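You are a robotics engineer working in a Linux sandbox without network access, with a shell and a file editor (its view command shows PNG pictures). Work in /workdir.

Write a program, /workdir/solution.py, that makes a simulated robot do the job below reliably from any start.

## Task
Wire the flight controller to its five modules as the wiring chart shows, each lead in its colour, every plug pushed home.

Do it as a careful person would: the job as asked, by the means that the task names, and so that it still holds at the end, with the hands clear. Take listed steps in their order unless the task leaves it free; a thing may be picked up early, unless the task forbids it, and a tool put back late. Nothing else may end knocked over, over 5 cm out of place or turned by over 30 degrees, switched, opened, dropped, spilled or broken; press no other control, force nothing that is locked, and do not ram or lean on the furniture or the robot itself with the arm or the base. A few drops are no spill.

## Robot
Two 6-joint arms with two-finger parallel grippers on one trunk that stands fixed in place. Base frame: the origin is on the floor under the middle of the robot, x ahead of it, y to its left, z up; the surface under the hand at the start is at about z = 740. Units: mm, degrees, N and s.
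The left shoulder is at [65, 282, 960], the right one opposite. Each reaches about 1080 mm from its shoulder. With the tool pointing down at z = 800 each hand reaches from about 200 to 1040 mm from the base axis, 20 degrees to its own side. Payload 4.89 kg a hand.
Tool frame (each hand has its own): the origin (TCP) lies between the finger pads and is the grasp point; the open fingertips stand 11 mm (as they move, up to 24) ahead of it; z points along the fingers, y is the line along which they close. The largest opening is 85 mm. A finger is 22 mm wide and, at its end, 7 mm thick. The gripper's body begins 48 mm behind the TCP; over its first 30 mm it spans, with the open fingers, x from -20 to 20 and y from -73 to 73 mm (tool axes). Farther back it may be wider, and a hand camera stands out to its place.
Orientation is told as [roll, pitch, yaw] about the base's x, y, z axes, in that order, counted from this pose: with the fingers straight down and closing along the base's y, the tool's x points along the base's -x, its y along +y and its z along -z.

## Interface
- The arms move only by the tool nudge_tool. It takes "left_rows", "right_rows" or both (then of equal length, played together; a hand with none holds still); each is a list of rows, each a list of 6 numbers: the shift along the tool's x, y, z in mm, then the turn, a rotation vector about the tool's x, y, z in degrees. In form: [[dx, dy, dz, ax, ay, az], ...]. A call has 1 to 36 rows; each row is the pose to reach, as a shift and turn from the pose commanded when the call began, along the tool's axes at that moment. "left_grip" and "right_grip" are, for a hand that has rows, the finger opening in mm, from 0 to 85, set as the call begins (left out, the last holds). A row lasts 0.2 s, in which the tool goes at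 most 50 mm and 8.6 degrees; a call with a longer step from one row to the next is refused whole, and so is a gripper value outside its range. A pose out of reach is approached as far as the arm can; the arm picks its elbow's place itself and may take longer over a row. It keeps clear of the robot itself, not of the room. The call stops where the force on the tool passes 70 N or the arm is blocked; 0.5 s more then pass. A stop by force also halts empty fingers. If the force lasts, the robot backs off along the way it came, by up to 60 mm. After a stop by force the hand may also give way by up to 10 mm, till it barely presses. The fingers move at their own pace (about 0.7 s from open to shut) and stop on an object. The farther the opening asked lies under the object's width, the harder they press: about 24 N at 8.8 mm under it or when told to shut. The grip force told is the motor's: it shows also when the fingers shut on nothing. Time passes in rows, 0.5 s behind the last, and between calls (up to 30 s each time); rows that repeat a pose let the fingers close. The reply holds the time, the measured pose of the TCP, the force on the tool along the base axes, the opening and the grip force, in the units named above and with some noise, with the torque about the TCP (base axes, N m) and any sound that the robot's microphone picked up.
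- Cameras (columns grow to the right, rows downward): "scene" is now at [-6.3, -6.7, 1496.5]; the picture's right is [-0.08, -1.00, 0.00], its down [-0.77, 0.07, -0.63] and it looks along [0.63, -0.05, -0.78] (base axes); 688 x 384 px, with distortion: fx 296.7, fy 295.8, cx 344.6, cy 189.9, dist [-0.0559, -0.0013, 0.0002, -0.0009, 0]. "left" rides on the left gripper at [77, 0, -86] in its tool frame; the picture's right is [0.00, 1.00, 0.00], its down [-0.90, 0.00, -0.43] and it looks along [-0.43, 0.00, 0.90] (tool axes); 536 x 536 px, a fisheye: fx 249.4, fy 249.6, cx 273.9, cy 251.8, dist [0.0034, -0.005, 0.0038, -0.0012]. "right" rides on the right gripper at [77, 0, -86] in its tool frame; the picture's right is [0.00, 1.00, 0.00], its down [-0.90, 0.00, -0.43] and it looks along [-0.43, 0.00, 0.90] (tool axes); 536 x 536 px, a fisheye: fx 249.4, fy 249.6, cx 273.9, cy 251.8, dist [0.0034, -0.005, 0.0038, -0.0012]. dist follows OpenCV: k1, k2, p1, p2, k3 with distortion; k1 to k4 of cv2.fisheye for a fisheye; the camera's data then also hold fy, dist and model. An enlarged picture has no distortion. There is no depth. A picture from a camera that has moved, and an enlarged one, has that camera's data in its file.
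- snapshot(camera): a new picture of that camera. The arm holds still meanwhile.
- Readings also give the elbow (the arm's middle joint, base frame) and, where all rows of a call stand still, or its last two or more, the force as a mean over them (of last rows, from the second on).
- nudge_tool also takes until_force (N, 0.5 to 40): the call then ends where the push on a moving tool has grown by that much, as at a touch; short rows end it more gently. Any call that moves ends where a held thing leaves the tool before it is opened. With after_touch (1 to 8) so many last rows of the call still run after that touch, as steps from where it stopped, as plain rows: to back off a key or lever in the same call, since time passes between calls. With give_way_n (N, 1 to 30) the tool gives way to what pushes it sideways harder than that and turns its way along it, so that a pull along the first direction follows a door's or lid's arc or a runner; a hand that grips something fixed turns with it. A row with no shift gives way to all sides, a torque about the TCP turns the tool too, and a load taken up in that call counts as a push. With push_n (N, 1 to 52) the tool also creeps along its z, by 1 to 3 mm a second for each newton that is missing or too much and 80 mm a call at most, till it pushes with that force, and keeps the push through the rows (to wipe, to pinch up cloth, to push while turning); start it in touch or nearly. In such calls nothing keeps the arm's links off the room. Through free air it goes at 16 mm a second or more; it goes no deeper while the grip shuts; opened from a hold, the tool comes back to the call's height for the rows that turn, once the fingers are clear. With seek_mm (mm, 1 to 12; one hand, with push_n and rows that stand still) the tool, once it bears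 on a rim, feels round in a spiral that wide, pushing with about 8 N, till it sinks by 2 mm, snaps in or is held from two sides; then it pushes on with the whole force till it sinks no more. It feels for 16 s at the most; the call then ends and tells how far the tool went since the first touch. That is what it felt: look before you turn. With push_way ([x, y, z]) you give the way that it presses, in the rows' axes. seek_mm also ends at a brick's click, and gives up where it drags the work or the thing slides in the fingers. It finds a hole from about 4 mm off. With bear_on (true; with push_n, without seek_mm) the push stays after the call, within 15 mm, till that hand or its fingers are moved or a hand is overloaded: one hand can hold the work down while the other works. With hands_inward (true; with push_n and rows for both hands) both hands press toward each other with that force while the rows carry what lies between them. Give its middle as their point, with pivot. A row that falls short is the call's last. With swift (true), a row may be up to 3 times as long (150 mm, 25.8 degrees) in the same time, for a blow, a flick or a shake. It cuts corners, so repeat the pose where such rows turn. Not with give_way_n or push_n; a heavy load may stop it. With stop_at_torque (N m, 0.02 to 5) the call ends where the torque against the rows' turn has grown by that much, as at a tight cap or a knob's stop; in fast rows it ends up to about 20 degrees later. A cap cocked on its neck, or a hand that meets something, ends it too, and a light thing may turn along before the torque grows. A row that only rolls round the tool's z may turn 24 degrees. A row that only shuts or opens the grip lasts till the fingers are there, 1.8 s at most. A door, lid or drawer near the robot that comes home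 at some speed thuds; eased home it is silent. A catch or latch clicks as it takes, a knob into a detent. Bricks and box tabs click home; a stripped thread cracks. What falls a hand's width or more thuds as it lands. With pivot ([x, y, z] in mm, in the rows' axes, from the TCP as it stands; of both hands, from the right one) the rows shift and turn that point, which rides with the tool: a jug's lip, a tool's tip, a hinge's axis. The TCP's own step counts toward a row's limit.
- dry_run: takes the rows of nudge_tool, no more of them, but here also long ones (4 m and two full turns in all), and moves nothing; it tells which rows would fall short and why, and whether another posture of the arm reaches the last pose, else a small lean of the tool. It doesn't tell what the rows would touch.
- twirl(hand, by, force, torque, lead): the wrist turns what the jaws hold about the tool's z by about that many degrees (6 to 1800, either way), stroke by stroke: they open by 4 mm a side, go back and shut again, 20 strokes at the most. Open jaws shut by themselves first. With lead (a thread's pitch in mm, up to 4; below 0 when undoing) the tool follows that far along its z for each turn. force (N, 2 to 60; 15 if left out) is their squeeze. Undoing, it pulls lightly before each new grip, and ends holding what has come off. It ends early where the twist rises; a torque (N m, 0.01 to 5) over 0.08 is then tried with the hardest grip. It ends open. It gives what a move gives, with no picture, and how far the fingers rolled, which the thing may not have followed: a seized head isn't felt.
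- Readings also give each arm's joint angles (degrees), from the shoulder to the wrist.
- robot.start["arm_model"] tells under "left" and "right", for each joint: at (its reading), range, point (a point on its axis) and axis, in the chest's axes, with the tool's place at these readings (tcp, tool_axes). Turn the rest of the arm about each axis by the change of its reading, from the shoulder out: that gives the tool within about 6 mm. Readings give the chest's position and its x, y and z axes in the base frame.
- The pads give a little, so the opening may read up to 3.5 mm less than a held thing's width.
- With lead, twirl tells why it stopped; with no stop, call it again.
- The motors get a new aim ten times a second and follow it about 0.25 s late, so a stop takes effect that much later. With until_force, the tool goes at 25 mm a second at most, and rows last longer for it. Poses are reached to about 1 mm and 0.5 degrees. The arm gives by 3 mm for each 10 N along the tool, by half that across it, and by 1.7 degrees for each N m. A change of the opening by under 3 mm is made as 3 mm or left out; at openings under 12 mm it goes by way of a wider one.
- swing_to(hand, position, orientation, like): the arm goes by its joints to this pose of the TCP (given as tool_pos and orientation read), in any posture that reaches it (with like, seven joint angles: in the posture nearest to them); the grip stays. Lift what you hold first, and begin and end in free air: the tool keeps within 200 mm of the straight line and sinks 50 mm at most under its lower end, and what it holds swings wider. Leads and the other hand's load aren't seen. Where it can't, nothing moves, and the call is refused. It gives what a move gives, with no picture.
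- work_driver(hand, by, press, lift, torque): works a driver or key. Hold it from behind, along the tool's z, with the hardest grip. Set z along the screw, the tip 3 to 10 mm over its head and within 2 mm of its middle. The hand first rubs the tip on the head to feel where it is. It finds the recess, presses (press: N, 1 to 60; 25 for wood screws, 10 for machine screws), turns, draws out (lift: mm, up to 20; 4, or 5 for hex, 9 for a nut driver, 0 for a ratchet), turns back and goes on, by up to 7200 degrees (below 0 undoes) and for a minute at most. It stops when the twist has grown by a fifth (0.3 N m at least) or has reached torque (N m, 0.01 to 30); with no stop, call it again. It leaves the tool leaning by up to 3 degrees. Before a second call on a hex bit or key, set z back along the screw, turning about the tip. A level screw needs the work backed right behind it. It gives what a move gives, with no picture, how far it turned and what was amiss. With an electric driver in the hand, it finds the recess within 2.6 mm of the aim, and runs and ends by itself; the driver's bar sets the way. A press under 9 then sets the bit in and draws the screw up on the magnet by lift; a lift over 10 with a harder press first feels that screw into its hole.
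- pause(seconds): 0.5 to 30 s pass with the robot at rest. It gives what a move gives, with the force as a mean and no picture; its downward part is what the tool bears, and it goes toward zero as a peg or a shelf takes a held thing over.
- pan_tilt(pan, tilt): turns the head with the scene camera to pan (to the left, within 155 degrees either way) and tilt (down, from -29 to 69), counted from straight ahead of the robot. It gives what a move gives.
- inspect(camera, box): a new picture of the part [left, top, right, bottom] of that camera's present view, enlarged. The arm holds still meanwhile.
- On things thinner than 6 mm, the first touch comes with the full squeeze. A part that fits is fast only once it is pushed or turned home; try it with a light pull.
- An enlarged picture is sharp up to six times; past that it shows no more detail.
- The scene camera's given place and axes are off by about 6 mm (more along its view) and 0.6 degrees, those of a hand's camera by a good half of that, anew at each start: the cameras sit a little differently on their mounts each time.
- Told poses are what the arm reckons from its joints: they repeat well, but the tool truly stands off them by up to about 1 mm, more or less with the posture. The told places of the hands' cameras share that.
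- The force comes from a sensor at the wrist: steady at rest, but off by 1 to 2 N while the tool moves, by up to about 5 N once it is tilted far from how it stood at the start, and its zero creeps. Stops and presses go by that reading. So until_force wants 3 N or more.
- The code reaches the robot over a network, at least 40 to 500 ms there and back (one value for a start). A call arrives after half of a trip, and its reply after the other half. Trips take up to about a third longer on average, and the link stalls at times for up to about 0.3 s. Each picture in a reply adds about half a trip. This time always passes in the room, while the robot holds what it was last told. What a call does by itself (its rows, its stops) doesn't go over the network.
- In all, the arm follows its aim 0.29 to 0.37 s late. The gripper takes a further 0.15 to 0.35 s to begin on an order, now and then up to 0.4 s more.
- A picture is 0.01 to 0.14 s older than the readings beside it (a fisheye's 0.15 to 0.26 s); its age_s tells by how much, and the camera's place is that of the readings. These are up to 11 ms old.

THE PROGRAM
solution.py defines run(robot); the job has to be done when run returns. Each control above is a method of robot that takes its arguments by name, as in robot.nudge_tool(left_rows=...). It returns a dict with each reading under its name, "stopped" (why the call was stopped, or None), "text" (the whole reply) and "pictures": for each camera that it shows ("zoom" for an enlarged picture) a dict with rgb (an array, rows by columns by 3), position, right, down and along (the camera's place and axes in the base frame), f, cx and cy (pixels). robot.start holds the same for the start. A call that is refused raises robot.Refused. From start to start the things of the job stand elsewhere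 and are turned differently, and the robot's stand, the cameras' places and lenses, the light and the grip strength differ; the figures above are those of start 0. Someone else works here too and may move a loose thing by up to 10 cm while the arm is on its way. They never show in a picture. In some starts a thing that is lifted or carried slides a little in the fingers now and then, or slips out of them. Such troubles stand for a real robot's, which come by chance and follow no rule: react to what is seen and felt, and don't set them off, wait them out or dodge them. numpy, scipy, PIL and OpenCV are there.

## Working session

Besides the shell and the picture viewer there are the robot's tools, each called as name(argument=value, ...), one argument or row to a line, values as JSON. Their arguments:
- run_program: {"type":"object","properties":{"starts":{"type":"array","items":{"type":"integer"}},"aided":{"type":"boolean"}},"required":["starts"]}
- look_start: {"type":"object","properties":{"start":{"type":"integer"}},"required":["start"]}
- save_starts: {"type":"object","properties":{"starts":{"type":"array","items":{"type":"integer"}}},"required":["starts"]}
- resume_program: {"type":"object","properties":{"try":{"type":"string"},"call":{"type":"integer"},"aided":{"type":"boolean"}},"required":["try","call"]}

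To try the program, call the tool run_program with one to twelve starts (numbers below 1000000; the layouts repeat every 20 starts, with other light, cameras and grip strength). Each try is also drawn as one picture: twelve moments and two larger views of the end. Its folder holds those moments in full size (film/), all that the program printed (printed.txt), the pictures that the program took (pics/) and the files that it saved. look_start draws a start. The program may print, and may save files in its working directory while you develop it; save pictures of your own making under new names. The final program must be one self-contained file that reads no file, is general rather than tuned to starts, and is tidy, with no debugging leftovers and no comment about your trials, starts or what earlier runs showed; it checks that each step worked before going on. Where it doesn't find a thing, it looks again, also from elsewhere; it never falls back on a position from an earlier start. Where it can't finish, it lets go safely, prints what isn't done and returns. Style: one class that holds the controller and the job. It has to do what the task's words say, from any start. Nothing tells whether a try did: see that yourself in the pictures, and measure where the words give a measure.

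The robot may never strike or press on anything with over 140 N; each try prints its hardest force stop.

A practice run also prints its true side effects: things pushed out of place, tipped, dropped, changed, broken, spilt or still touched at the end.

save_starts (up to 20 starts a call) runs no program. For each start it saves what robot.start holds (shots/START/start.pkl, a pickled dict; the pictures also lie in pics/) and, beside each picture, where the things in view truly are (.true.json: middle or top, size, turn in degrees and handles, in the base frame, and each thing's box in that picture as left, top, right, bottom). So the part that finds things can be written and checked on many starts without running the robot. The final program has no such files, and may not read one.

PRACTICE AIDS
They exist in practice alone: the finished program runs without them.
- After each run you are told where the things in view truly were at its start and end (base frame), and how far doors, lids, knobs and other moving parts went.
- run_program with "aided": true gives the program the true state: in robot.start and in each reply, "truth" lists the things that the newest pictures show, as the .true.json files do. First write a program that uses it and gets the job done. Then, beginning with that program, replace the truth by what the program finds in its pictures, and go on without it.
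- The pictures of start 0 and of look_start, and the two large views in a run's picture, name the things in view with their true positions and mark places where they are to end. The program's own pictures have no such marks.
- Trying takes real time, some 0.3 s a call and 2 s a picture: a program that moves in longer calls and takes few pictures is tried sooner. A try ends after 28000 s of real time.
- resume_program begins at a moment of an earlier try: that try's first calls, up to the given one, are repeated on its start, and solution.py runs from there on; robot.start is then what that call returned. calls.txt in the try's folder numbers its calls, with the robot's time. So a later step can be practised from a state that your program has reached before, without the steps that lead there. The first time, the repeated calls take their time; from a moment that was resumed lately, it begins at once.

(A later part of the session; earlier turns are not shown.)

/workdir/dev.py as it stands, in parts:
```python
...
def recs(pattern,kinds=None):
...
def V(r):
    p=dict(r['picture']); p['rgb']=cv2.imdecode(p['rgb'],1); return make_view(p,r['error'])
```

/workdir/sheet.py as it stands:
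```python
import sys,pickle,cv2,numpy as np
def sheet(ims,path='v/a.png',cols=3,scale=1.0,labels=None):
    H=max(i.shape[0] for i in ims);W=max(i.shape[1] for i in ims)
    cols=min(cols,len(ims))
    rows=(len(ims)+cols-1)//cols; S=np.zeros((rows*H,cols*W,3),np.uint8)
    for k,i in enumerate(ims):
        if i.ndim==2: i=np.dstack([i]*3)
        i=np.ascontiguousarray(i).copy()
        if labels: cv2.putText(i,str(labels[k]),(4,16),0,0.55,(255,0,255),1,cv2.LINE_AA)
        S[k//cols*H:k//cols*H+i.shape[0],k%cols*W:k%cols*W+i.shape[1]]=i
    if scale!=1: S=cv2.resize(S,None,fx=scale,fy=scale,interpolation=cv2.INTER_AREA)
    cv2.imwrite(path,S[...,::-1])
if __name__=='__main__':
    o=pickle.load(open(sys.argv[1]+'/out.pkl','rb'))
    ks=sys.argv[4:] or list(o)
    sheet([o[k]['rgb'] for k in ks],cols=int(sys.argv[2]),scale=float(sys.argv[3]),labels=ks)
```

```bash
cd /workdir && cat src/c_board.py src/d_arm.py src/e_plug.py
```

```text
# ---------------------------------------------------------------- the board

def find_board(view, centre, yaws, half_x, half_y, step):
    """Looks for the pattern of ten sockets; gives the board's origin, its yaw and the match (0 to 1)."""
    grid = plan_grid(centre, 0, half_x + 150, half_y + 190, step)
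    image, seen = rectify(view, grid)
    n = int(11.5 / step)
    r = np.hypot(*np.mgrid[-n:n + 1, -n:n + 1]) * step
    ring = cv2.GaussianBlur(((r > 3.2) & (r < SOCKET_RADIUS)).astype(np.float32), (0, 0), 0.7)
    grey = np.log(image[..., 0] + 20)
    match = cv2.matchTemplate(cv2.copyMakeBorder(grey, n, n, n, n, cv2.BORDER_REPLICATE), ring,
                              cv2.TM_CCOEFF_NORMED)
    match = cv2.dilate(np.maximum(match, 0) * seen, np.ones((3, 3))).astype(np.float32)
    match = cv2.GaussianBlur(match, (0, 0), 0.8)
    best = (None, 0.0, 0.0)
    for yaw in yaws:
        total = np.zeros_like(match)
        for x, y, _ in SOCKETS @ turn_z(yaw).T / step:
            total += cv2.warpAffine(match, np.float32([[1, 0, y], [0, 1, x]]), match.shape[::-1])
        peak = np.unravel_index(total.argmax(), total.shape)
        if total[peak] / len(SOCKETS) > best[2]:
            best = (grid[peak], float(yaw), float(total[peak]) / len(SOCKETS))
    return best


def socket_rim(view, centre, reach=3.0):
    """Fits the bright ring of a socket near centre; gives its middle, or None."""
    grey = cv2.GaussianBlur(view.rgb[..., 0].astype(np.float32), (0, 0), 0.7)
    angles = np.linspace(0, 2 * np.pi, 48, endpoint=False)
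    spokes = np.c_[np.cos(angles), np.sin(angles), 0 * angles]
    steps = np.linspace(-reach, reach, 25)
    shifts = np.array([[x, y, 0.0] for x in steps for y in steps])
    inner, outer = (sample(grey, project(view, centre + shifts[:, None] + (SOCKET_RADIUS + d) * spokes))
                    for d in (-0.7, 0.7))
    centre = centre + shifts[np.clip(np.log((inner + 20) / (outer + 20)), -0.3, 0.6).mean(1).argmax()]
    radius = SOCKET_RADIUS
    for width in (1.2, 0.8):
        radii = radius + np.linspace(-width, width, 33)
        pixels = project(view, centre + radii[:, None, None] * spokes)
        profile = sample(grey, pixels)
        fall = np.maximum(profile[:-1] - profile[1:], 0) ** 2 + 1e-9
        found = (fall * (radii[:-1, None] + radii[1:, None]) / 2).sum(0) / fall.sum(0)
        good = in_picture(view, pixels).all(0) & (profile[0] + 20 > 1.15 * (profile[-1] + 20))
        terms = np.c_[spokes[:, :2], np.ones(len(spokes))]
        for limit in (0.6, 0.35, 0.25):
            if good.sum() < 28:
                return None
            fit = np.linalg.lstsq(terms[good], found[good], rcond=None)[0]
            good &= np.abs(terms @ fit - found) < limit
        centre, radius = centre + [fit[0], fit[1], 0], fit[2]
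    if good.sum() < 28 or abs(radius - SOCKET_RADIUS) > 0.9:
        return None
    return centre


def adjust(sightings, origin, yaw):
    """Fits the board's origin and yaw and each camera's mount error to the sockets seen in several pictures."""
    cameras = ["scene", "left", "right"]
    spread = np.array([[6, 6, 9, 0.6, 0.6, 0.6]] + 2 * [[3.5, 3.5, 5, 0.35, 0.35, 0.35]]
                      + len(sightings) * [[0.4, 0.4, 0.4, 0.05, 0.05, 0.05]])

    def misfit(x):
        errors, sockets, rest = x[4:].reshape(-1, 6), x[:3] + SOCKETS @ turn_z(x[3]).T, []
        for sighting, own in zip(sightings, errors[3:]):
            view = make_view(sighting.view.picture, errors[cameras.index(sighting.camera)] + own)
            points = sockets[sighting.sockets]
            scale = np.linalg.norm(points - view.position, axis=1, keepdims=True) / view.focal
            rest.append(((project(view, points) - sighting.pixels) * scale / 0.08).ravel())
        return np.concatenate(rest + [(errors / spread).ravel()])

    x = least_squares(misfit, np.r_[origin, yaw, np.zeros(spread.size)], max_nfev=12).x
    return x[:3], x[3], dict(zip(cameras, x[4:].reshape(-1, 6)))


# ---------------------------------------------------------------- the arms

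def arm_geometry(model, chest, side):
    """The lengths of a six-joint arm whose second to fourth axes are parallel."""
    point, axis = np.array(model["point"]), unit(model["axis"])

    def across(v, *normals):
        return float(np.linalg.norm(v - sum(n * (v @ n) for n in normals)))

    return SimpleNamespace(
        side=side, base=point[0] + chest, limits=np.array(model["range"])[[0, 1, 3, 4, 5, 6]],
        upper=across(point[3] - point[1], axis[1]), fore=across(point[4] - point[3], axis[1]),
        wrist=across(point[6] - point[4], axis[1], axis[6]), offset=(point[5] - point[0]) @ axis[1],
        hand=abs((np.array(model["tcp"]) - point[5]) @ axis[6]))


def posture(arm, position, axes):
    """Elbow-up joints for tool poses, how many degrees they keep off their limits, and points along the arm."""
    z = axes[..., 2]
    wrist = position - arm.hand * z
    w = wrist - arm.base
    swing = np.arctan2(w[..., 1], w[..., 0]) - np.arcsin(np.clip(arm.offset / np.hypot(w[..., 0], w[..., 1]), -1, 1))
    out = np.stack([np.cos(swing), np.sin(swing), 0 * swing], -1)
    normal = np.cross(UP, out)
    link = unit(np.cross(z, normal))
    ahead, high = dot(w - arm.wrist * link, out), (w - arm.wrist * link)[..., 2]
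    elbow = np.arccos(np.clip((ahead ** 2 + high ** 2 - arm.upper ** 2 - arm.fore ** 2)
                              / (2 * arm.upper * arm.fore), -1, 1))
    shoulder = np.arctan2(ahead, high) - np.arctan2(arm.fore * np.sin(elbow), arm.upper + arm.fore * np.cos(elbow))
    joints = np.degrees(np.stack([
        -arm.side * swing, shoulder, elbow, shoulder + elbow - np.arctan2(-link[..., 2], dot(link, out)),
        np.arccos(-arm.side * dot(z, normal)),
        arm.side * np.arctan2(dot(np.cross(link, axes[..., 0]), z), -dot(link, axes[..., 0]))], -1))
    spare = np.minimum(joints - arm.limits[:, 0], arm.limits[:, 1] - joints).min(-1)
    spare = np.minimum(spare, np.minimum(joints[..., 2] - 12, 75 - np.abs(joints[..., 4] - 90)))
    bend = arm.base + arm.upper * (np.sin(shoulder)[..., None] * out + np.cos(shoulder)[..., None] * UP)
    end = arm.base + ahead[..., None] * out + high[..., None] * UP
    points = [bend + (end - bend) * share for share in np.linspace(0, 1, 6)] + [wrist - arm.wrist * link, wrist]
    return SimpleNamespace(joints=joints, spare=spare, points=np.stack(points, -2))


def eased(shares):
    return shares * shares * (3 - 2 * shares)


def bezier(points, shares):
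    points = np.array(points, float)[:, None]
    while len(points) > 1:
        points = points[:-1] + (points[1:] - points[:-1]) * shares[:, None]
    return points[0]


def box_clearance(points, boxes):
    """Distances of points from the nearest of some boxes, each given by its lowest and highest corner."""
    outside = np.maximum(boxes[:, 0] - points[..., None, :], points[..., None, :] - boxes[:, 1])
    return np.linalg.norm(np.maximum(outside, 0), axis=-1).min(-1)

# ---------------------------------------------------------------- plugs in pictures

def chroma(rgb):
    level = np.log(np.asarray(rgb, np.float32) + 12)
    return level[..., ::2] - level[..., 1:2]


def colour_map(rgb, colour):
    """How much each pixel looks like a lead of this colour, from 0 to 1."""
    tint, own = chroma(rgb), np.float32(COLOURS[colour])
    if colour == "white":
        return np.clip(1.8 - np.linalg.norm(tint - own, axis=-1) / 0.11, 0, 1)
    share = tint @ own / (own @ own)
    astray = np.linalg.norm(tint - share[..., None] * own, axis=-1)
    least = 0.5 if colour == "blue" else 0.3
    return np.clip((share - least) / 0.22, 0, 1) * np.clip(2 - astray / (0.1 + 0.15 * np.abs(share)), 0, 1)


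def edge_map(rgb, blur):
    """Thin edges, each as its strength (0 to 1) times the cosine and the sine of twice its normal's angle."""
    level = cv2.GaussianBlur(rgb.astype(np.float32), (0, 0), blur)
    light = cv2.GaussianBlur(level, (0, 0), 5 * blur) + 20
    dx, dy = (cv2.Sobel(level, cv2.CV_32F, *order) * blur / 8 / light for order in ((1, 0), (0, 1)))
    double = np.stack([dot(dx, dx) - dot(dy, dy), 2 * dot(dx, dy)], -1)
    size = np.linalg.norm(double, axis=-1) ** 0.5 + 1e-6
    angle = np.arctan2(double[..., 1], double[..., 0]) / 2
    grid = np.stack(np.meshgrid(*map(np.arange, size.shape[::-1])), -1)
    step = 1.5 * blur * np.stack([np.cos(angle), np.sin(angle)], -1)
    ridge = np.maximum(size - (sample(size, grid + step) + sample(size, grid - step)) / 2, 0)
    return double * (ridge / (size + 0.05) * 1.5 / size ** 2)[..., None]


def plug_model():
    """Lines and patches on a plug, as offsets along its axis, towards the camera and sideways."""
    def spots(along, radius, angle):
        along, radius, angle = np.broadcast_arrays(along, radius, np.radians(angle))
        return np.stack([along, radius * np.cos(angle), radius * np.sin(angle)], -1).reshape(-1, 3)

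    def line(first, last):
        return spots(*np.linspace(first, last, 7).T)

    lines, weights = [], []
    for side in (-1, 1):
        for first, last, weight in (((2.2, 2.75), (6, 2.75), 1.0), ((0.1, 1.4), (1.6, 2.65), 0.5),
                                    ((10.2, 7.0), (16.3, 7.0), 1.0), ((17.5, 6.75), (36, 6.75), 1.0),
                                    ((39.5, 3.95), (48, 2.8), 1.0)):
            lines.append(line((*first, 87 * side), (*last, 87 * side)))
            weights.append(weight)
        for along, radius, reach, weight in ((0.05, 1.3, 50, 0.4), (9.3, 6.3, 60, 0.5), (10.0, 7.0, 70, 0.7),
                                             (16.6, 6.85, 70, 2.0), (36.6, 6.75, 70, 1.0), (37.8, 5.55, 60, 0.5),
                                             (37.9, 4.15, 70, 1.0), (48.2, 2.8, 50, 0.4)):
            lines.append(line((along, radius, 0), (along, radius, reach * side)))
            weights.append(weight)
    return SimpleNamespace(
        lines=np.array(lines), weights=np.array(weights) / sum(weights),
        body=spots([[19], [23], [27], [31], [34]], 6.75, [-40, 0, 40]), ring=spots([[11.5], [14.5]], 7.0, [-35, 0, 35]),
        relief=spots([[40], [42], [44]], 3.5, [-25, 0, 25]), beside=spots([[19], [25], [31], [42]], 9.5, [-90, 90]))


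PLUG = plug_model()


def plug_pixels(view, tips, axes, spots):
    """Pixels of the model's spots for many plugs."""
    sideways = unit(np.cross(axes, view.position - tips))
    frames = np.stack([axes, np.cross(sideways, axes), sideways], -2)
    return project(view, tips[:, None] + spots.reshape(-1, 3) @ frames).reshape(len(tips), *spots.shape[:-1], 2)


def plug_scorer(view, colour):
    """A function that tells, for many plugs, how well their colours agree with the picture."""
    rgb = cv2.GaussianBlur(view.rgb.astype(np.float32), (0, 0), 0.8)
    painted, bright = colour_map(rgb, colour).astype(np.float32), np.log(rgb.max(-1) + 10)

    def score(tips, axes):
        body, ring, relief, beside = (plug_pixels(view, tips, axes, spots)
                                      for spots in (PLUG.body, PLUG.ring, PLUG.relief, PLUG.beside))
        darker = np.clip((sample(bright, body).mean(1, keepdims=True) - sample(bright, relief)) / 0.6, 0, 1)
        amiss = 0.5 * sample(painted, beside).mean(1) + 0.3 * (colour != "white") * sample(painted, ring).mean(1)
        return (sample(painted, body) * in_picture(view, body)).mean(1) * (0.5 + 0.5 * darker.mean(1)) * (1 - amiss)

    return score


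def outline_score(view, edges, tips, axes):
    """How well the outlines of many plugs lie on the picture's edges."""
    pixels = plug_pixels(view, tips, axes, PLUG.lines)
    x, y = np.moveaxis(unit(np.diff(pixels, axis=2)), -1, 0)
    found = sample(edges, (pixels[:, :, 1:] + pixels[:, :, :-1]) / 2)
    return np.maximum((y * y - x * x) * found[..., 0] - 2 * x * y * found[..., 1], 0).mean(2) @ PLUG.weights


def fit_plug(view, colour, guess, shifts, turns):
    """The plug that suits the picture best; shifts and turns are the ways it may lie off the guess, one sigma long."""
    shifts, turns, middle = np.array(shifts, float), np.array(turns, float), guess.tip + 23 * guess.axis
    millimetre = view.focal[0] / np.linalg.norm(middle - view.position)
    edges = edge_map(view.rgb, max(0.9, 0.14 * millimetre))
    colours = plug_scorer(view, colour)
    trust = 0.2 if colour == "white" else 1.0
    random = np.random.default_rng(0)

    def plugs(x):
        axes = Rotation.from_rotvec(x[:, len(shifts):] @ turns, degrees=True).apply(np.array(guess.axis))
        return middle + x[:, :len(shifts)] @ shifts - 23 * axes, axes

    def merit(x, blurred, gain):
        return trust * colours(*plugs(x)) + gain * outline_score(view, blurred, *plugs(x)) - 0.004 * dot(x, x)

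    x = 1.2 * random.standard_normal((3000, len(shifts) + len(turns)))
    for blur, gain, rounds in ((0.7, 8, 14), (0.3, 5, 20), (0.1, 3, 20)):
        blurred = cv2.GaussianBlur(edges, (0, 0), blur * millimetre)
        x = x[np.argsort(-merit(x, blurred, gain))[:160]]
        merits = merit(x, blurred, gain)
        for _ in range(rounds):
            leader = x[np.argsort(-merits)[random.integers(25, size=len(x))]]
            trial = x + random.uniform(0.3, 0.9, (len(x), 1)) * (leader - x + random.permutation(x)
                                                                 - random.permutation(x))
            tried = merit(trial, blurred, gain)
            x, merits = np.where((tried > merits)[:, None], trial, x), np.maximum(tried, merits)
    tips, axes = plugs(x[[merits.argmax()]])
    return SimpleNamespace(tip=tips[0], axis=axes[0], colour=colours(tips, axes)[0],
                           outline=outline_score(view, blurred, tips, axes)[0])


def leeway(kind, axes):
    """The shifts and turns by which a plug may be off its expected place; axes are those of the hand."""
    x, y, z = np.eye(3)
    return {"lying": ([8 * x, 8 * y, 0.7 * z], [1 * x, 1 * y, 12 * z]),
            "swinging": (16 * np.eye(3), [4 * x, 4 * y]),
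            "hanging": (3 * np.eye(3), [2 * x, 2 * y]),
            "held": (axes.T * [[3.0], [0.4], [3.0]], axes.T * [[0.6], [11.0], [0.6]])}[kind]


def lying_plugs(view, grid, colour):
    """Plugs of one colour that lie on the level of a grid, the clearest first."""
    image, seen = rectify(view, grid)
    bright = image.max(-1)
    thick = cv2.blur(colour_map(image, colour).astype(np.float32), (5, 5)) > 0.55
    by_dark = cv2.erode(bright, np.ones((21, 21))) < 0.6 * cv2.blur(bright, (5, 5))
    places = grid[thick & by_dark & seen & (np.indices(seen.shape).sum(0) % 2 == 0)]
    if not len(places):
        return []
    score = plug_scorer(view, colour)
    ways = np.array([heading(yaw) for yaw in range(0, 360, 15)])
    scores = np.array([score(places - 26.5 * way, np.tile(way, (len(places), 1))) for way in ways])
    plugs = []
    while scores.max() > 0.58 and len(plugs) < 6:
        way, place = np.unravel_index(scores.argmax(), scores.shape)
        plugs.append(SimpleNamespace(tip=places[place] - 26.5 * ways[way], axis=ways[way], colour=scores.max()))
        scores[:, np.linalg.norm(places - places[place], axis=1) < 12] = 0
    return plugs
```

```bash
cd /workdir && cat src/m_ctl.py src/n_setup.py
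```

```text
# ---------------------------------------------------------------- the controller and the job

class Wiring:
    """Drives the robot through the job.  A step that goes wrong raises RuntimeError, and run() takes it up."""

    def __init__(self, robot):
        self.robot = robot
        self.reading = robot.start
        chest = np.array(robot.start["chest position"])
        self.arms = {hand: arm_geometry(robot.start["arm_model"][hand], chest, SIDE[hand]) for hand in SIDE}
        self.wide = dict(robot.start["pictures"])
        self.start_pose = {hand: self.pose(hand) for hand in SIDE}
        self.aim = dict(self.start_pose)   # the poses last asked for
        self.error = {camera: np.zeros(6) for camera in self.wide}
        self.origin, self.yaw = None, 0.0
        self.wanted = {}   # colour: its two sockets
        self.seated = {}   # socket: the colour of the plug in it
        self.held = {}     # hand: its plug, in the tool's frame
        self.lead = None   # the colour in work
        self.doubt = False
        self.refused = []

    # ------------------------------------------------------------ moving

    def pose(self, hand):
        """The tool's pose, with the yaw counted the way the wrist is wound."""
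        pose = np.r_[self.reading[hand + "_tool_pos"], self.reading[hand + "_orientation"]]
        return wound(pose, self.reading[hand + "_joint angles"], SIDE[hand])

    def force(self, hand):
        return np.array(self.reading[hand + "_wrist_force"])

    def gap(self, hand):
        return self.reading[hand + "_finger_gap"]

    def heard(self, sound):
        return any(line.startswith("heard") and sound in line for line in self.reading["text"].splitlines())

    def nudge(self, paths, grip=None, guard=None):
        """Plays a row for each pose; raises if a plug has left the fingers meanwhile."""
        orders = {"until_force": guard} if guard else {}
        for hand, poses in paths.items():
            orders[hand + "_rows"] = rows_to(self.aim[hand], poses).tolist()
            if grip is not None:
                orders[hand + "_grip"] = grip
        self.reading = self.robot.nudge_tool(**orders)
        for hand, poses in paths.items():
            self.aim[hand] = self.pose(hand) if self.reading["stopped"] else poses[-1]
        self.doubt |= self.heard("pop")
        lost = [hand for hand in self.held if self.gap(hand) < 0.6 * PLUG_WIDTH]
        for hand in lost:
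            del self.held[hand]
        if lost:
            raise RuntimeError("a plug slipped out of the fingers")
        if self.reading["stopped"] and not guard:
            raise RuntimeError("a move was stopped: " + self.reading["stopped"])

    def glide(self, goals, speed=240.0, grip=None):
        """Takes hands to poses on eased paths; poses before a hand's last one bend its path towards them."""
        paths, count, fine = {}, 2.0, np.linspace(0, 1, 50)
        for hand, poses in goals.items():
            pose, aim = self.pose(hand), self.aim[hand]
            self.aim[hand] = np.where(np.abs(pose - aim) > 0.7, pose, aim)
            paths[hand] = [self.aim[hand]] + [self.wound(hand, pose) for pose in np.atleast_2d(poses)]
            steps = np.diff(bezier(paths[hand], eased(fine)), axis=0) * len(fine)
            count = max(count, np.linalg.norm(steps[:, :3], axis=1).max() / (0.2 * speed),
                        np.linalg.norm(steps[:, 3:], axis=1).max() / 7.5)
        shares = np.r_[eased(np.linspace(0, 1, int(count) + 2)[1:]), 1]
        for part in np.array_split(shares, -(-len(shares) // 36)):
            self.nudge({hand: bezier(path, part) for hand, path in paths.items()}, grip)
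        if any(np.linalg.norm((self.pose(hand) - self.aim[hand])[:3]) > 12 for hand in paths):
            raise RuntimeError("a move fell short")

    def creep(self, hand, shift, speed, guard=None):
        """Shifts a hand's aim at an even pace; with a guard, only till the push has grown by so many newtons."""
        count = int(np.clip(np.ceil(np.linalg.norm(shift) / (0.2 * speed)), 1, 35))
        shares = np.r_[np.arange(1, count + 1), count] / count
        self.nudge({hand: bezier([self.aim[hand], shifted(self.aim[hand], shift)], shares)}, guard=guard)
        return not self.reading["stopped"]

    def set_fingers(self, hand, opening):
        self.held.pop(hand, None)
        self.nudge({hand: np.tile(self.aim[hand], (3, 1))}, opening)

    def wound(self, hand, pose):
        return wound(pose, posture(self.arms[hand], pose[:3], axes_of(pose)).joints, SIDE[hand])

    def parking(self, hand):
        return np.array([450.0, 450.0 * SIDE[hand], 1060.0, 0.0, 0.0, 0.0])

    def park(self, *hands):
        """Takes hands up and then out to their own sides."""
        goals = {}
        for hand in hands:
            pose = self.pose(hand)
            goals[hand] = [raised(pose, max(0.0, 1060 - pose[2])), self.parking(hand)]
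        self.glide(goals)

    def room(self, hand, pose):
        """How far hand and arm keep from the table, the board and its plugs; below 0 for a pose out of reach."""
        arm = posture(self.arms[hand], pose[:3], axes_of(pose))
        if arm.spare < 3:
            return -100.0
        plugs = SOCKETS[list(self.seated)].reshape(-1, 1, 3) + [[-7, -7, 0], [7, 7, 55]]
        points = np.vstack([pose[:3] + HAND_SPHERES[:, :3] @ axes_of(pose).T, arm.points])
        radii = np.r_[HAND_SPHERES[:, 3], np.full(len(arm.points), ARM_RADIUS)]
        return float((box_clearance(self.on_board(points), np.vstack([BOARD_BOXES, plugs])) - radii).min())

    # ------------------------------------------------------------ places

    @property
    def table(self):
        return self.origin[2] - SOCKET_HEIGHT

    def from_board(self, points):
        return self.origin + np.asarray(points, float) @ turn_z(self.yaw).T

    def on_board(self, points):
        return (points - self.origin) @ turn_z(self.yaw)

    def held_plug(self, hand):
        """Where the plug in this hand is now."""
        pose, plug = self.pose(hand), self.held[hand]
        return SimpleNamespace(tip=pose[:3] + axes_of(pose) @ plug.tip, axis=axes_of(pose) @ plug.axis)

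    def hold(self, hand, plug):
        pose = self.pose(hand)
        self.held[hand] = SimpleNamespace(tip=(plug.tip - pose[:3]) @ axes_of(pose), axis=plug.axis @ axes_of(pose))

    def bringing(self, hand, tip, yaw, lean):
        """The pose that brings the held plug's tip to a place, with the plug leaning so far from upright."""
        plug = self.held[hand]
        pitch = lean - np.degrees(np.arctan2(-plug.axis[0], -plug.axis[2]))
        return pose_with(plug.tip, tip, [0.0, pitch, yaw])

    def hanging(self, hand, foot):
        """The pose in which the lead hangs from this hand with its free tip at foot."""
        yaw = 110.0 * SIDE[hand]
        return self.bringing(hand, foot + HANG_DROP * UP - HANG_REACH * heading(yaw), yaw, 90.0)

    # ------------------------------------------------------------ looking

    def look(self, camera, points):
        """An enlarged picture that takes in these points, as far as the camera sees them."""
        view = make_view(self.wide[camera], self.error[camera])
        if camera in SIDE:
            then, now = self.start_pose[camera], self.pose(camera)
            turn = axes_of(now) @ axes_of(then).T
            view.position, view.axes = now[:3] + turn @ (view.position - then[:3]), turn @ view.axes
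        size = np.array(view.rgb.shape[1::-1])
        pixels = np.clip(project(view, np.reshape(points, (-1, 3))), 0, size)
        half = np.maximum(np.ptp(pixels, axis=0), size / 6) / 2
        middle = np.clip((pixels.min(0) + pixels.max(0)) / 2, half, size - half)
        reply = self.robot.inspect(camera=camera, box=[int(v) for v in np.r_[middle - half, middle + half]])
        return make_view(reply["pictures"]["zoom"], self.error[camera])

    def looking_at(self, target, pitch, yaw, distance):
        """The pose from which a hand's camera has the target in clear view."""
        return pose_with(np.array([77.0, 0.0, -86.0]) + distance * unit([-0.15, 0, 1]), target, [0.0, pitch, yaw])

    def find_the_board(self):
        """Finds the board with the head's camera, turning the head if need be."""
        level = TABLE_HEIGHT + SOCKET_HEIGHT
        for head in (None, (0, 50), (25, 50), (-25, 50), (0, 35)):
            if head:
                self.reading = self.robot.pan_tilt(pan=head[0], tilt=head[1])
                self.wide["scene"] = self.robot.snapshot(camera="scene")["pictures"]["scene"]
            middle = np.array([700.0, 0.0, level])
            origin, yaw, _ = find_board(self.look("scene", corners(middle, [300, 420, 0])), middle,
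                                        np.arange(-45.0, 46.0), 300, 350, 1.5)
            self.origin, self.yaw = origin, yaw
            sighting = self.sight_board("scene")
            if sighting:
                return sighting
        raise RuntimeError("the board is not to be seen")

    def sight_board(self, camera):
        """Takes a picture of the board and measures the sockets in it; None if too few of them show."""
        view = self.look(camera, self.from_board(corners(np.array([30.0, 0.0, 0.0]), [65, 175, 0])))
        origin, yaw, match = find_board(view, self.origin, self.yaw + np.arange(-2.0, 2.1), 15, 15, 1.0)
        if match < 0.55:
            return None
        rims = {i: socket_rim(view, origin + turn_z(yaw) @ socket) for i, socket in enumerate(SOCKETS)}
        sockets = [i for i in rims if rims[i] is not None]
        if len(sockets) < 6:
            return None
        return SimpleNamespace(camera=camera, view=view, sockets=sockets,
                               pixels=project(view, [rims[i] for i in sockets]))

    def calibrate(self, sightings):
        """Shows the board to both hands from three sides, and fits its place and the cameras' mounts to that."""
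        for hand, side in SIDE.items():
            for pitch, yaw in ((40, 95), (-25, 0), (-35, -80)):
                pose = self.looking_at(self.from_board([40, 30 * side, 0]), pitch, self.yaw + yaw * side, 270)
                if self.room(hand, pose) > 30:
                    self.glide({hand: pose}, grip=60)
                    sightings.append(self.sight_board(hand))
            self.park(hand)
        sightings = [sighting for sighting in sightings if sighting]
        if any(sum(sighting.camera == hand for sighting in sightings) < 2 for hand in SIDE):
            raise RuntimeError("a hand's camera does not see the board")
        self.origin, self.yaw, self.error = adjust(sightings, self.origin, self.yaw)
```

```bash
cd /workdir && cat src/p_job.py src/x_dev.py src/y_truth.py dev.py
```

```text
    # ------------------------------------------------------------ taking a lead

    def lying_grasps(self, plug):
        """The hands that can take a plug off the table, each with its pose and what speaks for it."""
        corner = np.r_[(plug.tip + 28 * plug.axis)[:2], self.table + 1.0]
        pose = pose_with(FINGER_CORNER, corner, [0.0, LEVEL_PITCH, azimuth(plug.axis)])
        for hand in SIDE:
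            room = min(self.room(hand, pose), self.room(hand, raised(pose, 150)))
            if room > 0:
                yield SimpleNamespace(hand=hand, pose=pose, plug=plug,
                                      merit=-np.linalg.norm((pose[:3] - self.arms[hand].base)[:2]))

    def close_on(self, hand, plug):
        """Shuts the fingers and checks that they hold the plug."""
        self.set_fingers(hand, 0)
        if abs(self.gap(hand) - PLUG_WIDTH) > 1.8:
            self.set_fingers(hand, 30)
            raise RuntimeError("the fingers did not close on the plug")
        self.hold(hand, plug)

    def pick_up(self, grasp, far_end):
        """Takes a plug off the table and carries its lead, hanging, to the place in front of the board."""
        hand = grasp.hand
        self.glide({hand: [raised(grasp.pose, 220), raised(grasp.pose, 70)]}, grip=26)
        plug = self.locate(hand, grasp.plug, "lying")
        grasp = next((g for g in self.lying_grasps(plug) if g.hand == hand), None)
        if grasp is None:
            raise RuntimeError("the plug is out of reach")
        self.glide({hand: raised(grasp.pose, 18)}, speed=120)
        self.creep(hand, (grasp.pose - self.pose(hand))[:3], 20, guard=8)
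        if self.pose(hand)[2] > grasp.pose[2] + 2.5:
            raise RuntimeError("the fingers came down on something")
        self.close_on(hand, plug)
        self.glide({hand: raised(grasp.pose, 60)}, speed=100)
        self.hold(hand, self.locate(hand, self.held_plug(hand), "held"))
        self.carry_to_front(hand, far_end)

    def front(self):
        """Where a lead changes hands: on the table before the board."""
        return self.from_board([-160.0, 0.0, -SOCKET_HEIGHT])

    def carry_to_front(self, hand, far_end):
        """Lifts a lead off the table right above its far end, so that it hardly swings, and goes round the board."""
        x, y, _ = self.on_board(far_end)
        bend = self.from_board([-160.0, np.sign(y) * max(abs(y), 270) if x > -90 else y, -SOCKET_HEIGHT])
        for share in np.linspace(0, 1, 21):
            foot = np.r_[(far_end + (bend - far_end) * share)[:2], self.table]
            if self.room(hand, self.hanging(hand, foot + 60 * UP)) > 0:
                break
        self.glide({hand: [raised(self.pose(hand), 100), self.hanging(hand, foot - 25 * UP)]}, speed=200)
        self.glide({hand: self.hanging(hand, foot + 50 * UP)}, speed=50)
        beside = self.from_board([self.on_board(foot)[0], self.on_board(bend)[1], -SOCKET_HEIGHT])
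        self.glide({hand: [self.hanging(hand, place + 50 * UP) for place in (beside, bend, self.front())]}, speed=150)

    def hanging_grasp(self, hand, plug):
        yaw = -80.0 * SIDE[hand]
        lean = np.clip(np.degrees(np.arctan2(plug.axis @ heading(yaw), plug.axis[2])), -10, 10)
        return pose_with(PAD_POINT, plug.tip + 30 * plug.axis, [0.0, UPRIGHT_PITCH + lean, yaw])

    def take_free_end(self, holder):
        """The other hand takes the hanging plug, once a touch on the table has stilled it."""
        hand = OTHER[holder]
        plug = SimpleNamespace(tip=self.front() + 40 * UP, axis=UP)
        self.glide({holder: self.hanging(holder, plug.tip),
                    hand: drawn_back(self.hanging_grasp(hand, plug), 140)})
        self.set_fingers(hand, 70)
        plug = self.locate(hand, plug, "swinging")
        for _ in range(4):
            self.glide({holder: raised(self.pose(holder), self.table - 7 - plug.tip[2])}, speed=50)
            self.creep(holder, 14 * UP, 4)
            self.glide({holder: raised(self.pose(holder), 25)}, speed=30)
            first = self.locate(hand, SimpleNamespace(tip=np.r_[plug.tip[:2], self.table + 32], axis=UP), "swinging")
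            plug = self.locate(hand, first, "hanging")
            if np.linalg.norm(plug.tip - first.tip) < 3:
                break
        self.glide({hand: drawn_back(self.hanging_grasp(hand, plug), 45)}, speed=150, grip=50)
        plug = self.locate(hand, plug, "hanging")
        self.glide({hand: self.hanging_grasp(hand, plug)}, speed=80)
        self.close_on(hand, plug)
        self.hold(hand, self.locate(hand, self.held_plug(hand), "held"))

    # ------------------------------------------------------------ plugging in

    def way_in(self, hand, socket):
        """The best yaw for this hand at a socket, and its merit: ports from the front, modules from the side."""
        hole = self.from_board(SOCKETS[socket])
        best = 0.0 if socket < len(PORTS) else -70.0 * SIDE[hand]
        merits = {}
        for turn in np.arange(-60.0, 61.0, 10.0):
            poses = [self.bringing(hand, hole + height * UP, self.yaw + best + turn, 0.0)
                     for height in (-PIN_LENGTH, 180)]
            merits[self.yaw + best + turn] = min(8.0, *(self.room(hand, pose) for pose in poses)) - abs(turn) / 10
        return max(merits.items(), key=lambda item: item[1])

    def bring(self, hand, tips, yaw, speed):
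        """Takes the held plug, upright, along these places; the other hand keeps the cord slack above it."""
        goals = {hand: [self.bringing(hand, tip, yaw, 0.0) for tip in tips]}
        other = OTHER[hand]
        if other in self.held:
            above = [tip + [0, 30 * SIDE[other], np.interp(tip[2] - self.origin[2], [0, 150], [270, 200])]
                     for tip in tips]
            goals[other] = [self.bringing(other, tip, 110.0 * SIDE[other], 90.0) for tip in above]
        self.glide(goals, speed=speed)

    def plug_in(self, hand, socket):
        """Brings the held plug over a socket, aims it by the camera, pushes it home and lets go."""
        hole = self.from_board(SOCKETS[socket])
        yaw, merit = self.way_in(hand, socket)
        if merit < -8:
            raise RuntimeError("no way to the socket with this grip")
        entry = hole + 150 * UP - 40 * heading(yaw)
        if OTHER[hand] in self.held:
            self.bring(hand, [np.r_[self.held_plug(hand).tip[:2], entry[2] + 60], entry + 30 * UP, entry], yaw, 220)
        else:
            self.bring(hand, [entry + 30 * UP, entry], yaw, 220)
        self.bring(hand, [hole + 14 * UP], yaw, 110)
        for along, across in ((0, 0), (0, 0), (3, 0), (-3, 0)):
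            self.hold(hand, self.locate(hand, self.held_plug(hand), "held"))
            aim = hole + along * heading(yaw) + across * heading(yaw + 90)
            self.glide({hand: self.bringing(hand, aim + 4 * UP, yaw, 0.0)}, speed=40)
            if self.push_home(hand):
                self.seated[socket] = self.lead
                self.let_go(hand)
                return
            self.glide({hand: self.bringing(hand, hole + 14 * UP, yaw, 0.0)}, speed=40)
        raise RuntimeError("the plug does not go in")

    def push_home(self, hand):
        """Feels whether the pin enters the hole, and then pushes step by step till the plug snaps in."""
        free = self.force(hand)[2]
        self.creep(hand, -9 * UP, 15)
        snapped = self.heard("snap")
        for _ in range(6):
            height, push = self.pose(hand)[2], self.force(hand)[2] - free
            if snapped or push > 21:
                break
            self.creep(hand, -3 * UP, 15)
            snapped = self.heard("snap")
            if height - self.pose(hand)[2] < 0.5 and push > 8:
                break
        self.creep(hand, max(self.force(hand)[2] - free - 4, 0) / 2.4 * UP, 15)
        return snapped

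    def let_go(self, hand):
        """Opens the fingers a little and draws the hand out the way it came."""
        self.set_fingers(hand, 22)
        self.creep(hand, -50 * axes_of(self.aim[hand])[:, 2], 25, guard=5)
        self.creep(hand, 100 * UP - 25 * heading(self.aim[hand][5]), 25, guard=5)
        self.park(hand)

    def socket_for(self, hand):
        """Of the open sockets of the lead in work, the one for this hand: a module goes to the hand on its side."""
        port, module = self.wanted[self.lead]
        if port in self.seated or module in self.seated:
            return module if port in self.seated else port
        return module if SOCKETS[module, 1] * SIDE[hand] > 0 else port

import pickle, time
np.set_printoptions(precision=1, suppress=True, linewidth=200)
LOG = open('log.txt', 'w')
def log(*a): print(*a, file=LOG, flush=True)
class Spy:
    def __init__(s, robot): s.r = robot; s.start = robot.start; s.Refused = robot.Refused; s.truth = []; s.t = 0
    def __getattr__(s, name):
        def call(**k):
            r = getattr(s.r, name)(**k)
            if r.get('truth') is not None and r.get('pictures'): s.truth = r['truth']
            if name == 'nudge_tool':
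                import inspect as I
                who = '<'.join(f.function for f in I.stack()[3:5])
                s.t = r['t']
                extra = [l for l in r['text'].split('\n') if l and not l.startswith(('t:', 'left_', 'right_', 'chest', 'head pan', 'left joints', 'right joints'))]
                for h in SIDE:
                    if h + '_rows' in k:
                        log('%6.1f' % r['t'], who, h[0], len(k[h + '_rows']), np.array(r[h + '_tool_pos']), np.array(r[h + '_orientation']), 'F', np.array(r[h + '_wrist_force']), 'gap', r[h + '_finger_gap'], [e[:60] for e in extra] or '')
            return r
        return call
def record(view, **k):
    p = dict(view.picture); p['rgb'] = cv2.imencode('.png', p['rgb'])[1]
    with open('rec.pkl', 'ab') as f: pickle.dump(dict(picture=p, **k), f)

class Aided(Wiring):
    def plugs(self, colour):
        self.robot.snapshot(camera='scene')
        return [t for t in self.robot.truth if t['name'] == colour + ' plug']
    def lying(self, t):
        a = turn_z(t['yaw']) @ [0, 1, 0]
        mid = [u for u in self.robot.truth if u['name'] == self.lead + ' lead']
        if mid: self.mid = np.array(mid[0]['centre'])
        if a @ (self.mid - t['centre']) < 0: a = -a
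        return SimpleNamespace(tip=np.array(t['centre']) - 23 * a, axis=a)
    def locate(self, hand, guess, kind):
        half = dict(lying=45, held=28, swinging=70, hanging=35)[kind]
        view = self.look(hand, corners(guess.tip + 23 * guess.axis, half * np.array([.7, .7, .7 if kind != 'lying' else .1])))
        T = [t for t in self.robot.truth if t['name'] == self.lead + ' plug']
        near = lambda t: np.linalg.norm(t['centre'] - guess.tip - 23 * guess.axis)
        if not T or min(map(near, T)) > 30: T = self.plugs(self.lead)
        t = min(T, key=near)
        record(view, camera=hand, error=self.error[hand], guess=guess, kind=kind, colour=self.lead, truth=t, pose=self.pose(hand), table=self.table, gap=self.gap(hand))
        log('   look', kind, t['centre'], t['yaw'], t['tilt'], 'guess off', t['centre'] - guess.tip - 23 * guess.axis)
        if kind == 'lying': return self.lying(t)
        a = guess.axis if kind == 'held' else UP
        plug = SimpleNamespace(tip=np.array(t['centre']) - 23 * a, axis=a)
        if kind == 'held':
            y = axes_of(self.pose(hand))[:, 1]; plug.tip = plug.tip - y * ((plug.tip - self.pose(hand)[:3]) @ y); plug.axis = unit(a - y * (a @ y))
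        return plug
    def run(self):
        self.park('left', 'right')
        s = self.find_the_board()
        chart = self.look('scene', self.from_board([[a, b, c] for a, c in ((200, -35), (450, 260)) for b in (-350, 350)]))
        self.calibrate([s]); log('board', self.origin, self.yaw)
        record(chart, kind='chart', camera='scene', error=self.error['scene'], origin=self.origin, yaw=self.yaw, truth=self.robot.truth)
        record(s.view, kind='board', camera='scene', error=self.error['scene'], origin=self.origin, yaw=self.yaw)
        self.wanted = dict(red=(0, 7), blue=(3, 6), white=(4, 8), yellow=(1, 5), green=(2, 9))
        for self.lead in self.wanted:
            for side in (1, -1):
                v = self.look('scene', self.from_board([[a, b * side, -35] for a in (-250, 380) for b in (-30, 520)]))
                record(v, kind='survey', camera='scene', error=self.error['scene'], origin=self.origin, yaw=self.yaw, truth=self.robot.truth)
            try:
                P = [self.lying(t) for t in self.plugs(self.lead)]
                g = max((g for p in P for g in self.lying_grasps(p)), key=lambda g: g.merit)
                self.pick_up(g, next(p.tip for p in P if p is not g.plug))
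                self.take_free_end(g.hand)
                for hand in (OTHER[g.hand], g.hand):
                    self.plug_in(hand, self.socket_for(hand))
            except (RuntimeError, ValueError, StopIteration) as e:
                print(self.lead, self.robot.t, repr(e)); log('!!!', repr(e))
                for hand in SIDE: self.set_fingers(hand, 30)
                self.park('left', 'right')
        v = self.look('scene', self.from_board(corners(np.array([30, 0, 50]), [120, 250, 90])))
        record(v, kind='final', camera='scene', error=self.error['scene'], origin=self.origin, yaw=self.yaw, truth=self.robot.truth)
        print('seated', len(self.seated), 'pop' * self.doubt, self.robot.t)
def run(robot):
    Aided(Spy(robot)).run()
import glob,pickle,json,sys,time
exec(compile(''.join(open(f).read() for f in sorted(glob.glob('src/[a-w]_*.py'))),'all.py','exec'))
from sheet import sheet
def load(r): return pickle.load(open(glob.glob('runs/'+r)[0]+'/out.pkl','rb'))
np.set_printoptions(precision=2,suppress=True,linewidth=160)
def recs(pattern,kinds=None):
    out=[]
    for d in sorted(glob.glob('runs/'+pattern)):
        try: f=open(d+'/rec.pkl','rb')
        except FileNotFoundError: continue
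        i=0
        while True:
            try: r=pickle.load(f)
            except EOFError: break
            r['id']=d.split('/')[1].replace('start','')+':%d'%i; i+=1
            if kinds is None or r['kind'] in kinds: out.append(r)
    return out
def V(r):
    p=dict(r['picture']); p['rgb']=cv2.imdecode(p['rgb'],1); return make_view(p,r['error'])
```

View /workdir/start0/pics/000_scene.png

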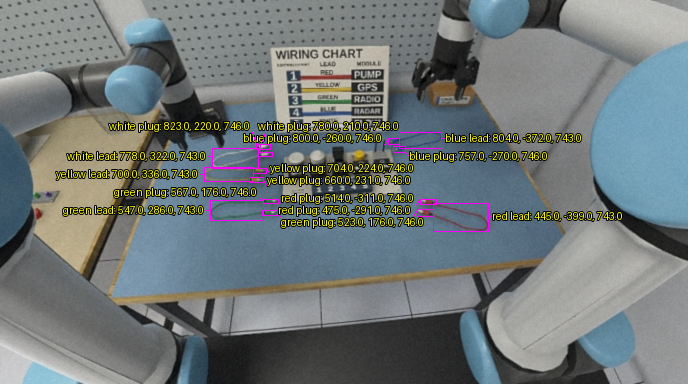

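```bash
cd /workdir && cat t6.py t8.py t9.py sheet.py; ls runs; cat > t10.py <<'E'
exec(open('dev.py').read())
R=recs('014*',['chart'])
ims=[V(r).rgb for r in R]
print([i.shape for i in ims]); 
for r in R: print(r['id'],r['origin'],r['yaw'],[(t['name'],t['centre'],t['yaw']) for t in r['truth'] if 'chart' in t['name']])
cv2.imwrite('v/a.png',np.vstack([np.hstack([cv2.resize(i,(700,int(700*ims[0].shape[0]/ims[0].shape[1]))) for i in ims[k:k+2]]) for k in (0,2,4)])[...,::-1])
E
python3 t10.py
```

```text
exec(open('dev.py').read())
from multiprocessing import Pool
cv2.setNumThreads(1)
def draw(v,p,img=None):
    img=v.rgb.copy() if img is None else img
    for l in plug_pixels(v,p.tip[None],p.axis[None],PLUG.lines)[0]:
        for u in l: cv2.circle(img,tuple(int(c*8) for c in u),9,(255,0,255),-1,cv2.LINE_AA,3)
    return img
def one(r):
    v=V(r); A=axes_of(r['pose']); g=r['guess']; rng=np.random.default_rng(1+int(r['id'].split(':')[1]))
    sh,tu=leeway(r['kind'],A); k=NOISE
    ax=Rotation.from_rotvec(k*rng.standard_normal(len(tu))@np.array(tu),degrees=True).apply(g.axis.copy())
    g=SimpleNamespace(tip=g.tip+23*g.axis+k*rng.standard_normal(len(sh))@np.array(sh)-23*ax,axis=ax)
    t0=time.time(); p=fit_plug(v,r['colour'],g,sh,tu); p.time=time.time()-t0
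    e=p.tip+22.5*p.axis-r['truth']['centre']; ray=unit(p.tip-v.position)
    tilt=np.degrees(np.arccos(p.axis[2]))
    p.e=np.r_[e@ray,e@A[:,1],e@np.cross(ray,A[:,1]),tilt-r['truth']['tilt'] if r['truth']['tilt']<60 else abs(tilt-90)-abs(r['truth']['tilt']-90)]
    return p
if __name__=='__main__':
    NOISE=float(sys.argv[3]) if len(sys.argv)>3 else .6
    R=recs(sys.argv[1],sys.argv[2].split(','))
    with Pool(2) as pool: P=pool.map(one,R)
    pickle.dump((R,P),open('/tmp/fit.pkl','wb'))
    for kind in sys.argv[2].split(','):
      for c in COLOURS:
        Q=[p for r,p in zip(R,P) if r['colour']==c and r['kind']==kind]; E=np.array([p.e for p in Q])
        print(kind,c,len(Q),'med',np.median(E,0),'90%',np.percentile(np.abs(E),90,axis=0),'max',np.abs(E).max(0),'col',np.percentile([p.colour for p in Q],[0,50]),'out',np.percentile([p.outline for p in Q],[0,50]))
    print('time',np.mean([p.time for p in P]))
    bad=sorted(range(len(R)),key=lambda i:-np.abs(P[i].e/[2,1,1,4]).max())[:8]
    sheet([draw(V(R[i]),P[i]) for i in bad],cols=4,scale=.8,labels=[R[i]['id']+str(P[i].e.round(1)) for i in bad])
exec(open('dev.py').read())
from multiprocessing import Pool
cv2.setNumThreads(1)
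def one(r):
    v=V(r); side=1 if v.centre[0]>344 else -1
    mid=on_level(v,[344,191],746.); side=np.sign(mid[1]-r['origin'][1])
    grid=plan_grid(r['origin']+[65,260*side,-28],0,320,280,1.5); out=[]; t0=time.time()
    for c in COLOURS:
        P=lying_plugs(v,grid,c)
        T=[np.array(t['centre']) for t in r['truth'] if t['name']==c+' plug']
        for p in P:
            d=min([np.linalg.norm(p.tip+22.5*p.axis-t) for t in T]+[999])
            up=any(np.linalg.norm(project(v,p.tip+22.5*p.axis)-project(v,t))<12 and t[2]>750 for t in T)
            f=fit_plug(v,c,p,np.diag([2,2,.5]),[[0,0,8]])
            out.append(('up' if up else 'hit' if d<8 else 'false',c,p.colour,f.outline,min([np.linalg.norm(f.tip+22.5*f.axis-t) for t in T]+[999]),r['id'],(p.tip+22*p.axis-r['origin']).round()))
        for t in T:
            if t[2]<750 and (t[1]-r['origin'][1])*side>0 and in_picture(v,project(v,t),20) and not any(np.linalg.norm(p.tip+22.5*p.axis-t)<8 for p in P): out.append(('miss',c,0,0,0,r['id'],t-r['origin']))
    return out,time.time()-t0
if __name__=='__main__':
    R=recs(sys.argv[1],['survey'])[::int(sys.argv[2])]
    with Pool(2) as pool: O=pool.map(one,R)
    print('time',np.mean([o[1] for o in O])); O=sum([o[0] for o in O],[])
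    for k in ('hit','false','up','miss'):
        for c in COLOURS:
            Q=[o for o in O if o[0]==k and o[1]==c]
            if Q: print(k,c,len(Q),'col',np.percentile([o[2] for o in Q],[0,5,50,100]),'out',np.percentile([o[3] for o in Q],[0,5,50,100]),'d',np.percentile([o[4] for o in Q],[50,100]))
    for o in [o for o in O if o[0]=='miss'][:8]+sorted([o for o in O if o[0]=='false'],key=lambda o:-o[2])[:10]: print(o[0],o[1],round(o[2],2),round(o[3],2),*o[5:])
exec(open('dev.py').read())
ims=[];L=[]
for pat,side in (('014_start21',-1),('014_start23',-1),('013_start4',1),('014_start28',1),('013_start12',1),('014_start33',1),('014_start34',1),('011_start17',1),('013_start18',-1),('014_start28',-1)):
    r=recs(pat,['survey'])[0 if side>0 else 1]; v=V(r)
    ims.append(rectify(v,plan_grid(r['origin']+[70,310*side,-32],0,250,175,1))[0].astype(np.uint8)); L.append(pat)
sheet(ims,cols=5,labels=L)
import sys,pickle,cv2,numpy as np
def sheet(ims,path='v/a.png',cols=3,scale=1.0,labels=None):
    H=max(i.shape[0] for i in ims);W=max(i.shape[1] for i in ims)
    cols=min(cols,len(ims))
    rows=(len(ims)+cols-1)//cols; S=np.zeros((rows*H,cols*W,3),np.uint8)
    for k,i in enumerate(ims):
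        if i.ndim==2: i=np.dstack([i]*3)
        i=np.ascontiguousarray(i).copy()
        if labels: cv2.putText(i,str(labels[k]),(4,16),0,0.55,(255,0,255),1,cv2.LINE_AA)
        S[k//cols*H:k//cols*H+i.shape[0],k%cols*W:k%cols*W+i.shape[1]]=i
    if scale!=1: S=cv2.resize(S,None,fx=scale,fy=scale,interpolation=cv2.INTER_AREA)
    cv2.imwrite(path,S[...,::-1])
if __name__=='__main__':
    o=pickle.load(open(sys.argv[1]+'/out.pkl','rb'))
    ks=sys.argv[4:] or list(o)
    sheet([o[k]['rgb'] for k in ks],cols=int(sys.argv[2]),scale=float(sys.argv[3]),labels=ks)
002_start0
003_start0
004_start0
005_start0
006_start0
007_start0
008_start0
009_start0
010_start10
010_start11
010_start12
010_start14
010_start17
010_start4
011_start0
011_start17
011_start2
012_start0
013_start0
013_start12
013_start18
013_start4
014_start21
014_start23
014_start25
014_start27
014_start28
014_start31
014_start33
014_start34
[(382, 688, 3), (382, 688, 3), (382, 688, 3), (382, 688, 3), (382, 688, 3), (382, 688, 3), (382, 688, 3), (382, 688, 3)]
014_21:0 [646.41  50.03 774.2 ] -0.03529211458269845 [('wiring chart', [977.0, -49.0, 873.0], -103.0)]
014_23:0 [696.49 100.56 774.07] 0.07792589038895523 [('wiring chart', [1007.0, -20.0, 873.0], -80.0)]
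014_25:0 [695.27  50.08 774.43] 0.0037913592074078884 [('wiring chart', [1025.0, -17.0, 873.0], -107.0)]
014_27:0 [696.3  -99.74 774.65] -0.11102613530710898 [('wiring chart', [1056.0, -170.0, 873.0], -86.0)]
014_28:0 [645.72 100.49 774.66] 0.04343942291844399 [('wiring chart', [942.0, -5.0, 873.0], -94.0)]
014_31:0 [ 595.4  -100.39  774.42] -0.00760495752766898 [('wiring chart', [996.0, -111.0, 873.0], -88.0)]
014_33:0 [696.16  50.46 774.71] -0.008584117394609072 [('wiring chart', [1007.0, -40.0, 873.0], -90.0)]
014_34:0 [696.62  50.34 774.84] 0.021020489577602473 [('wiring chart', [1067.0, 61.0, 873.0], -96.0)]
```

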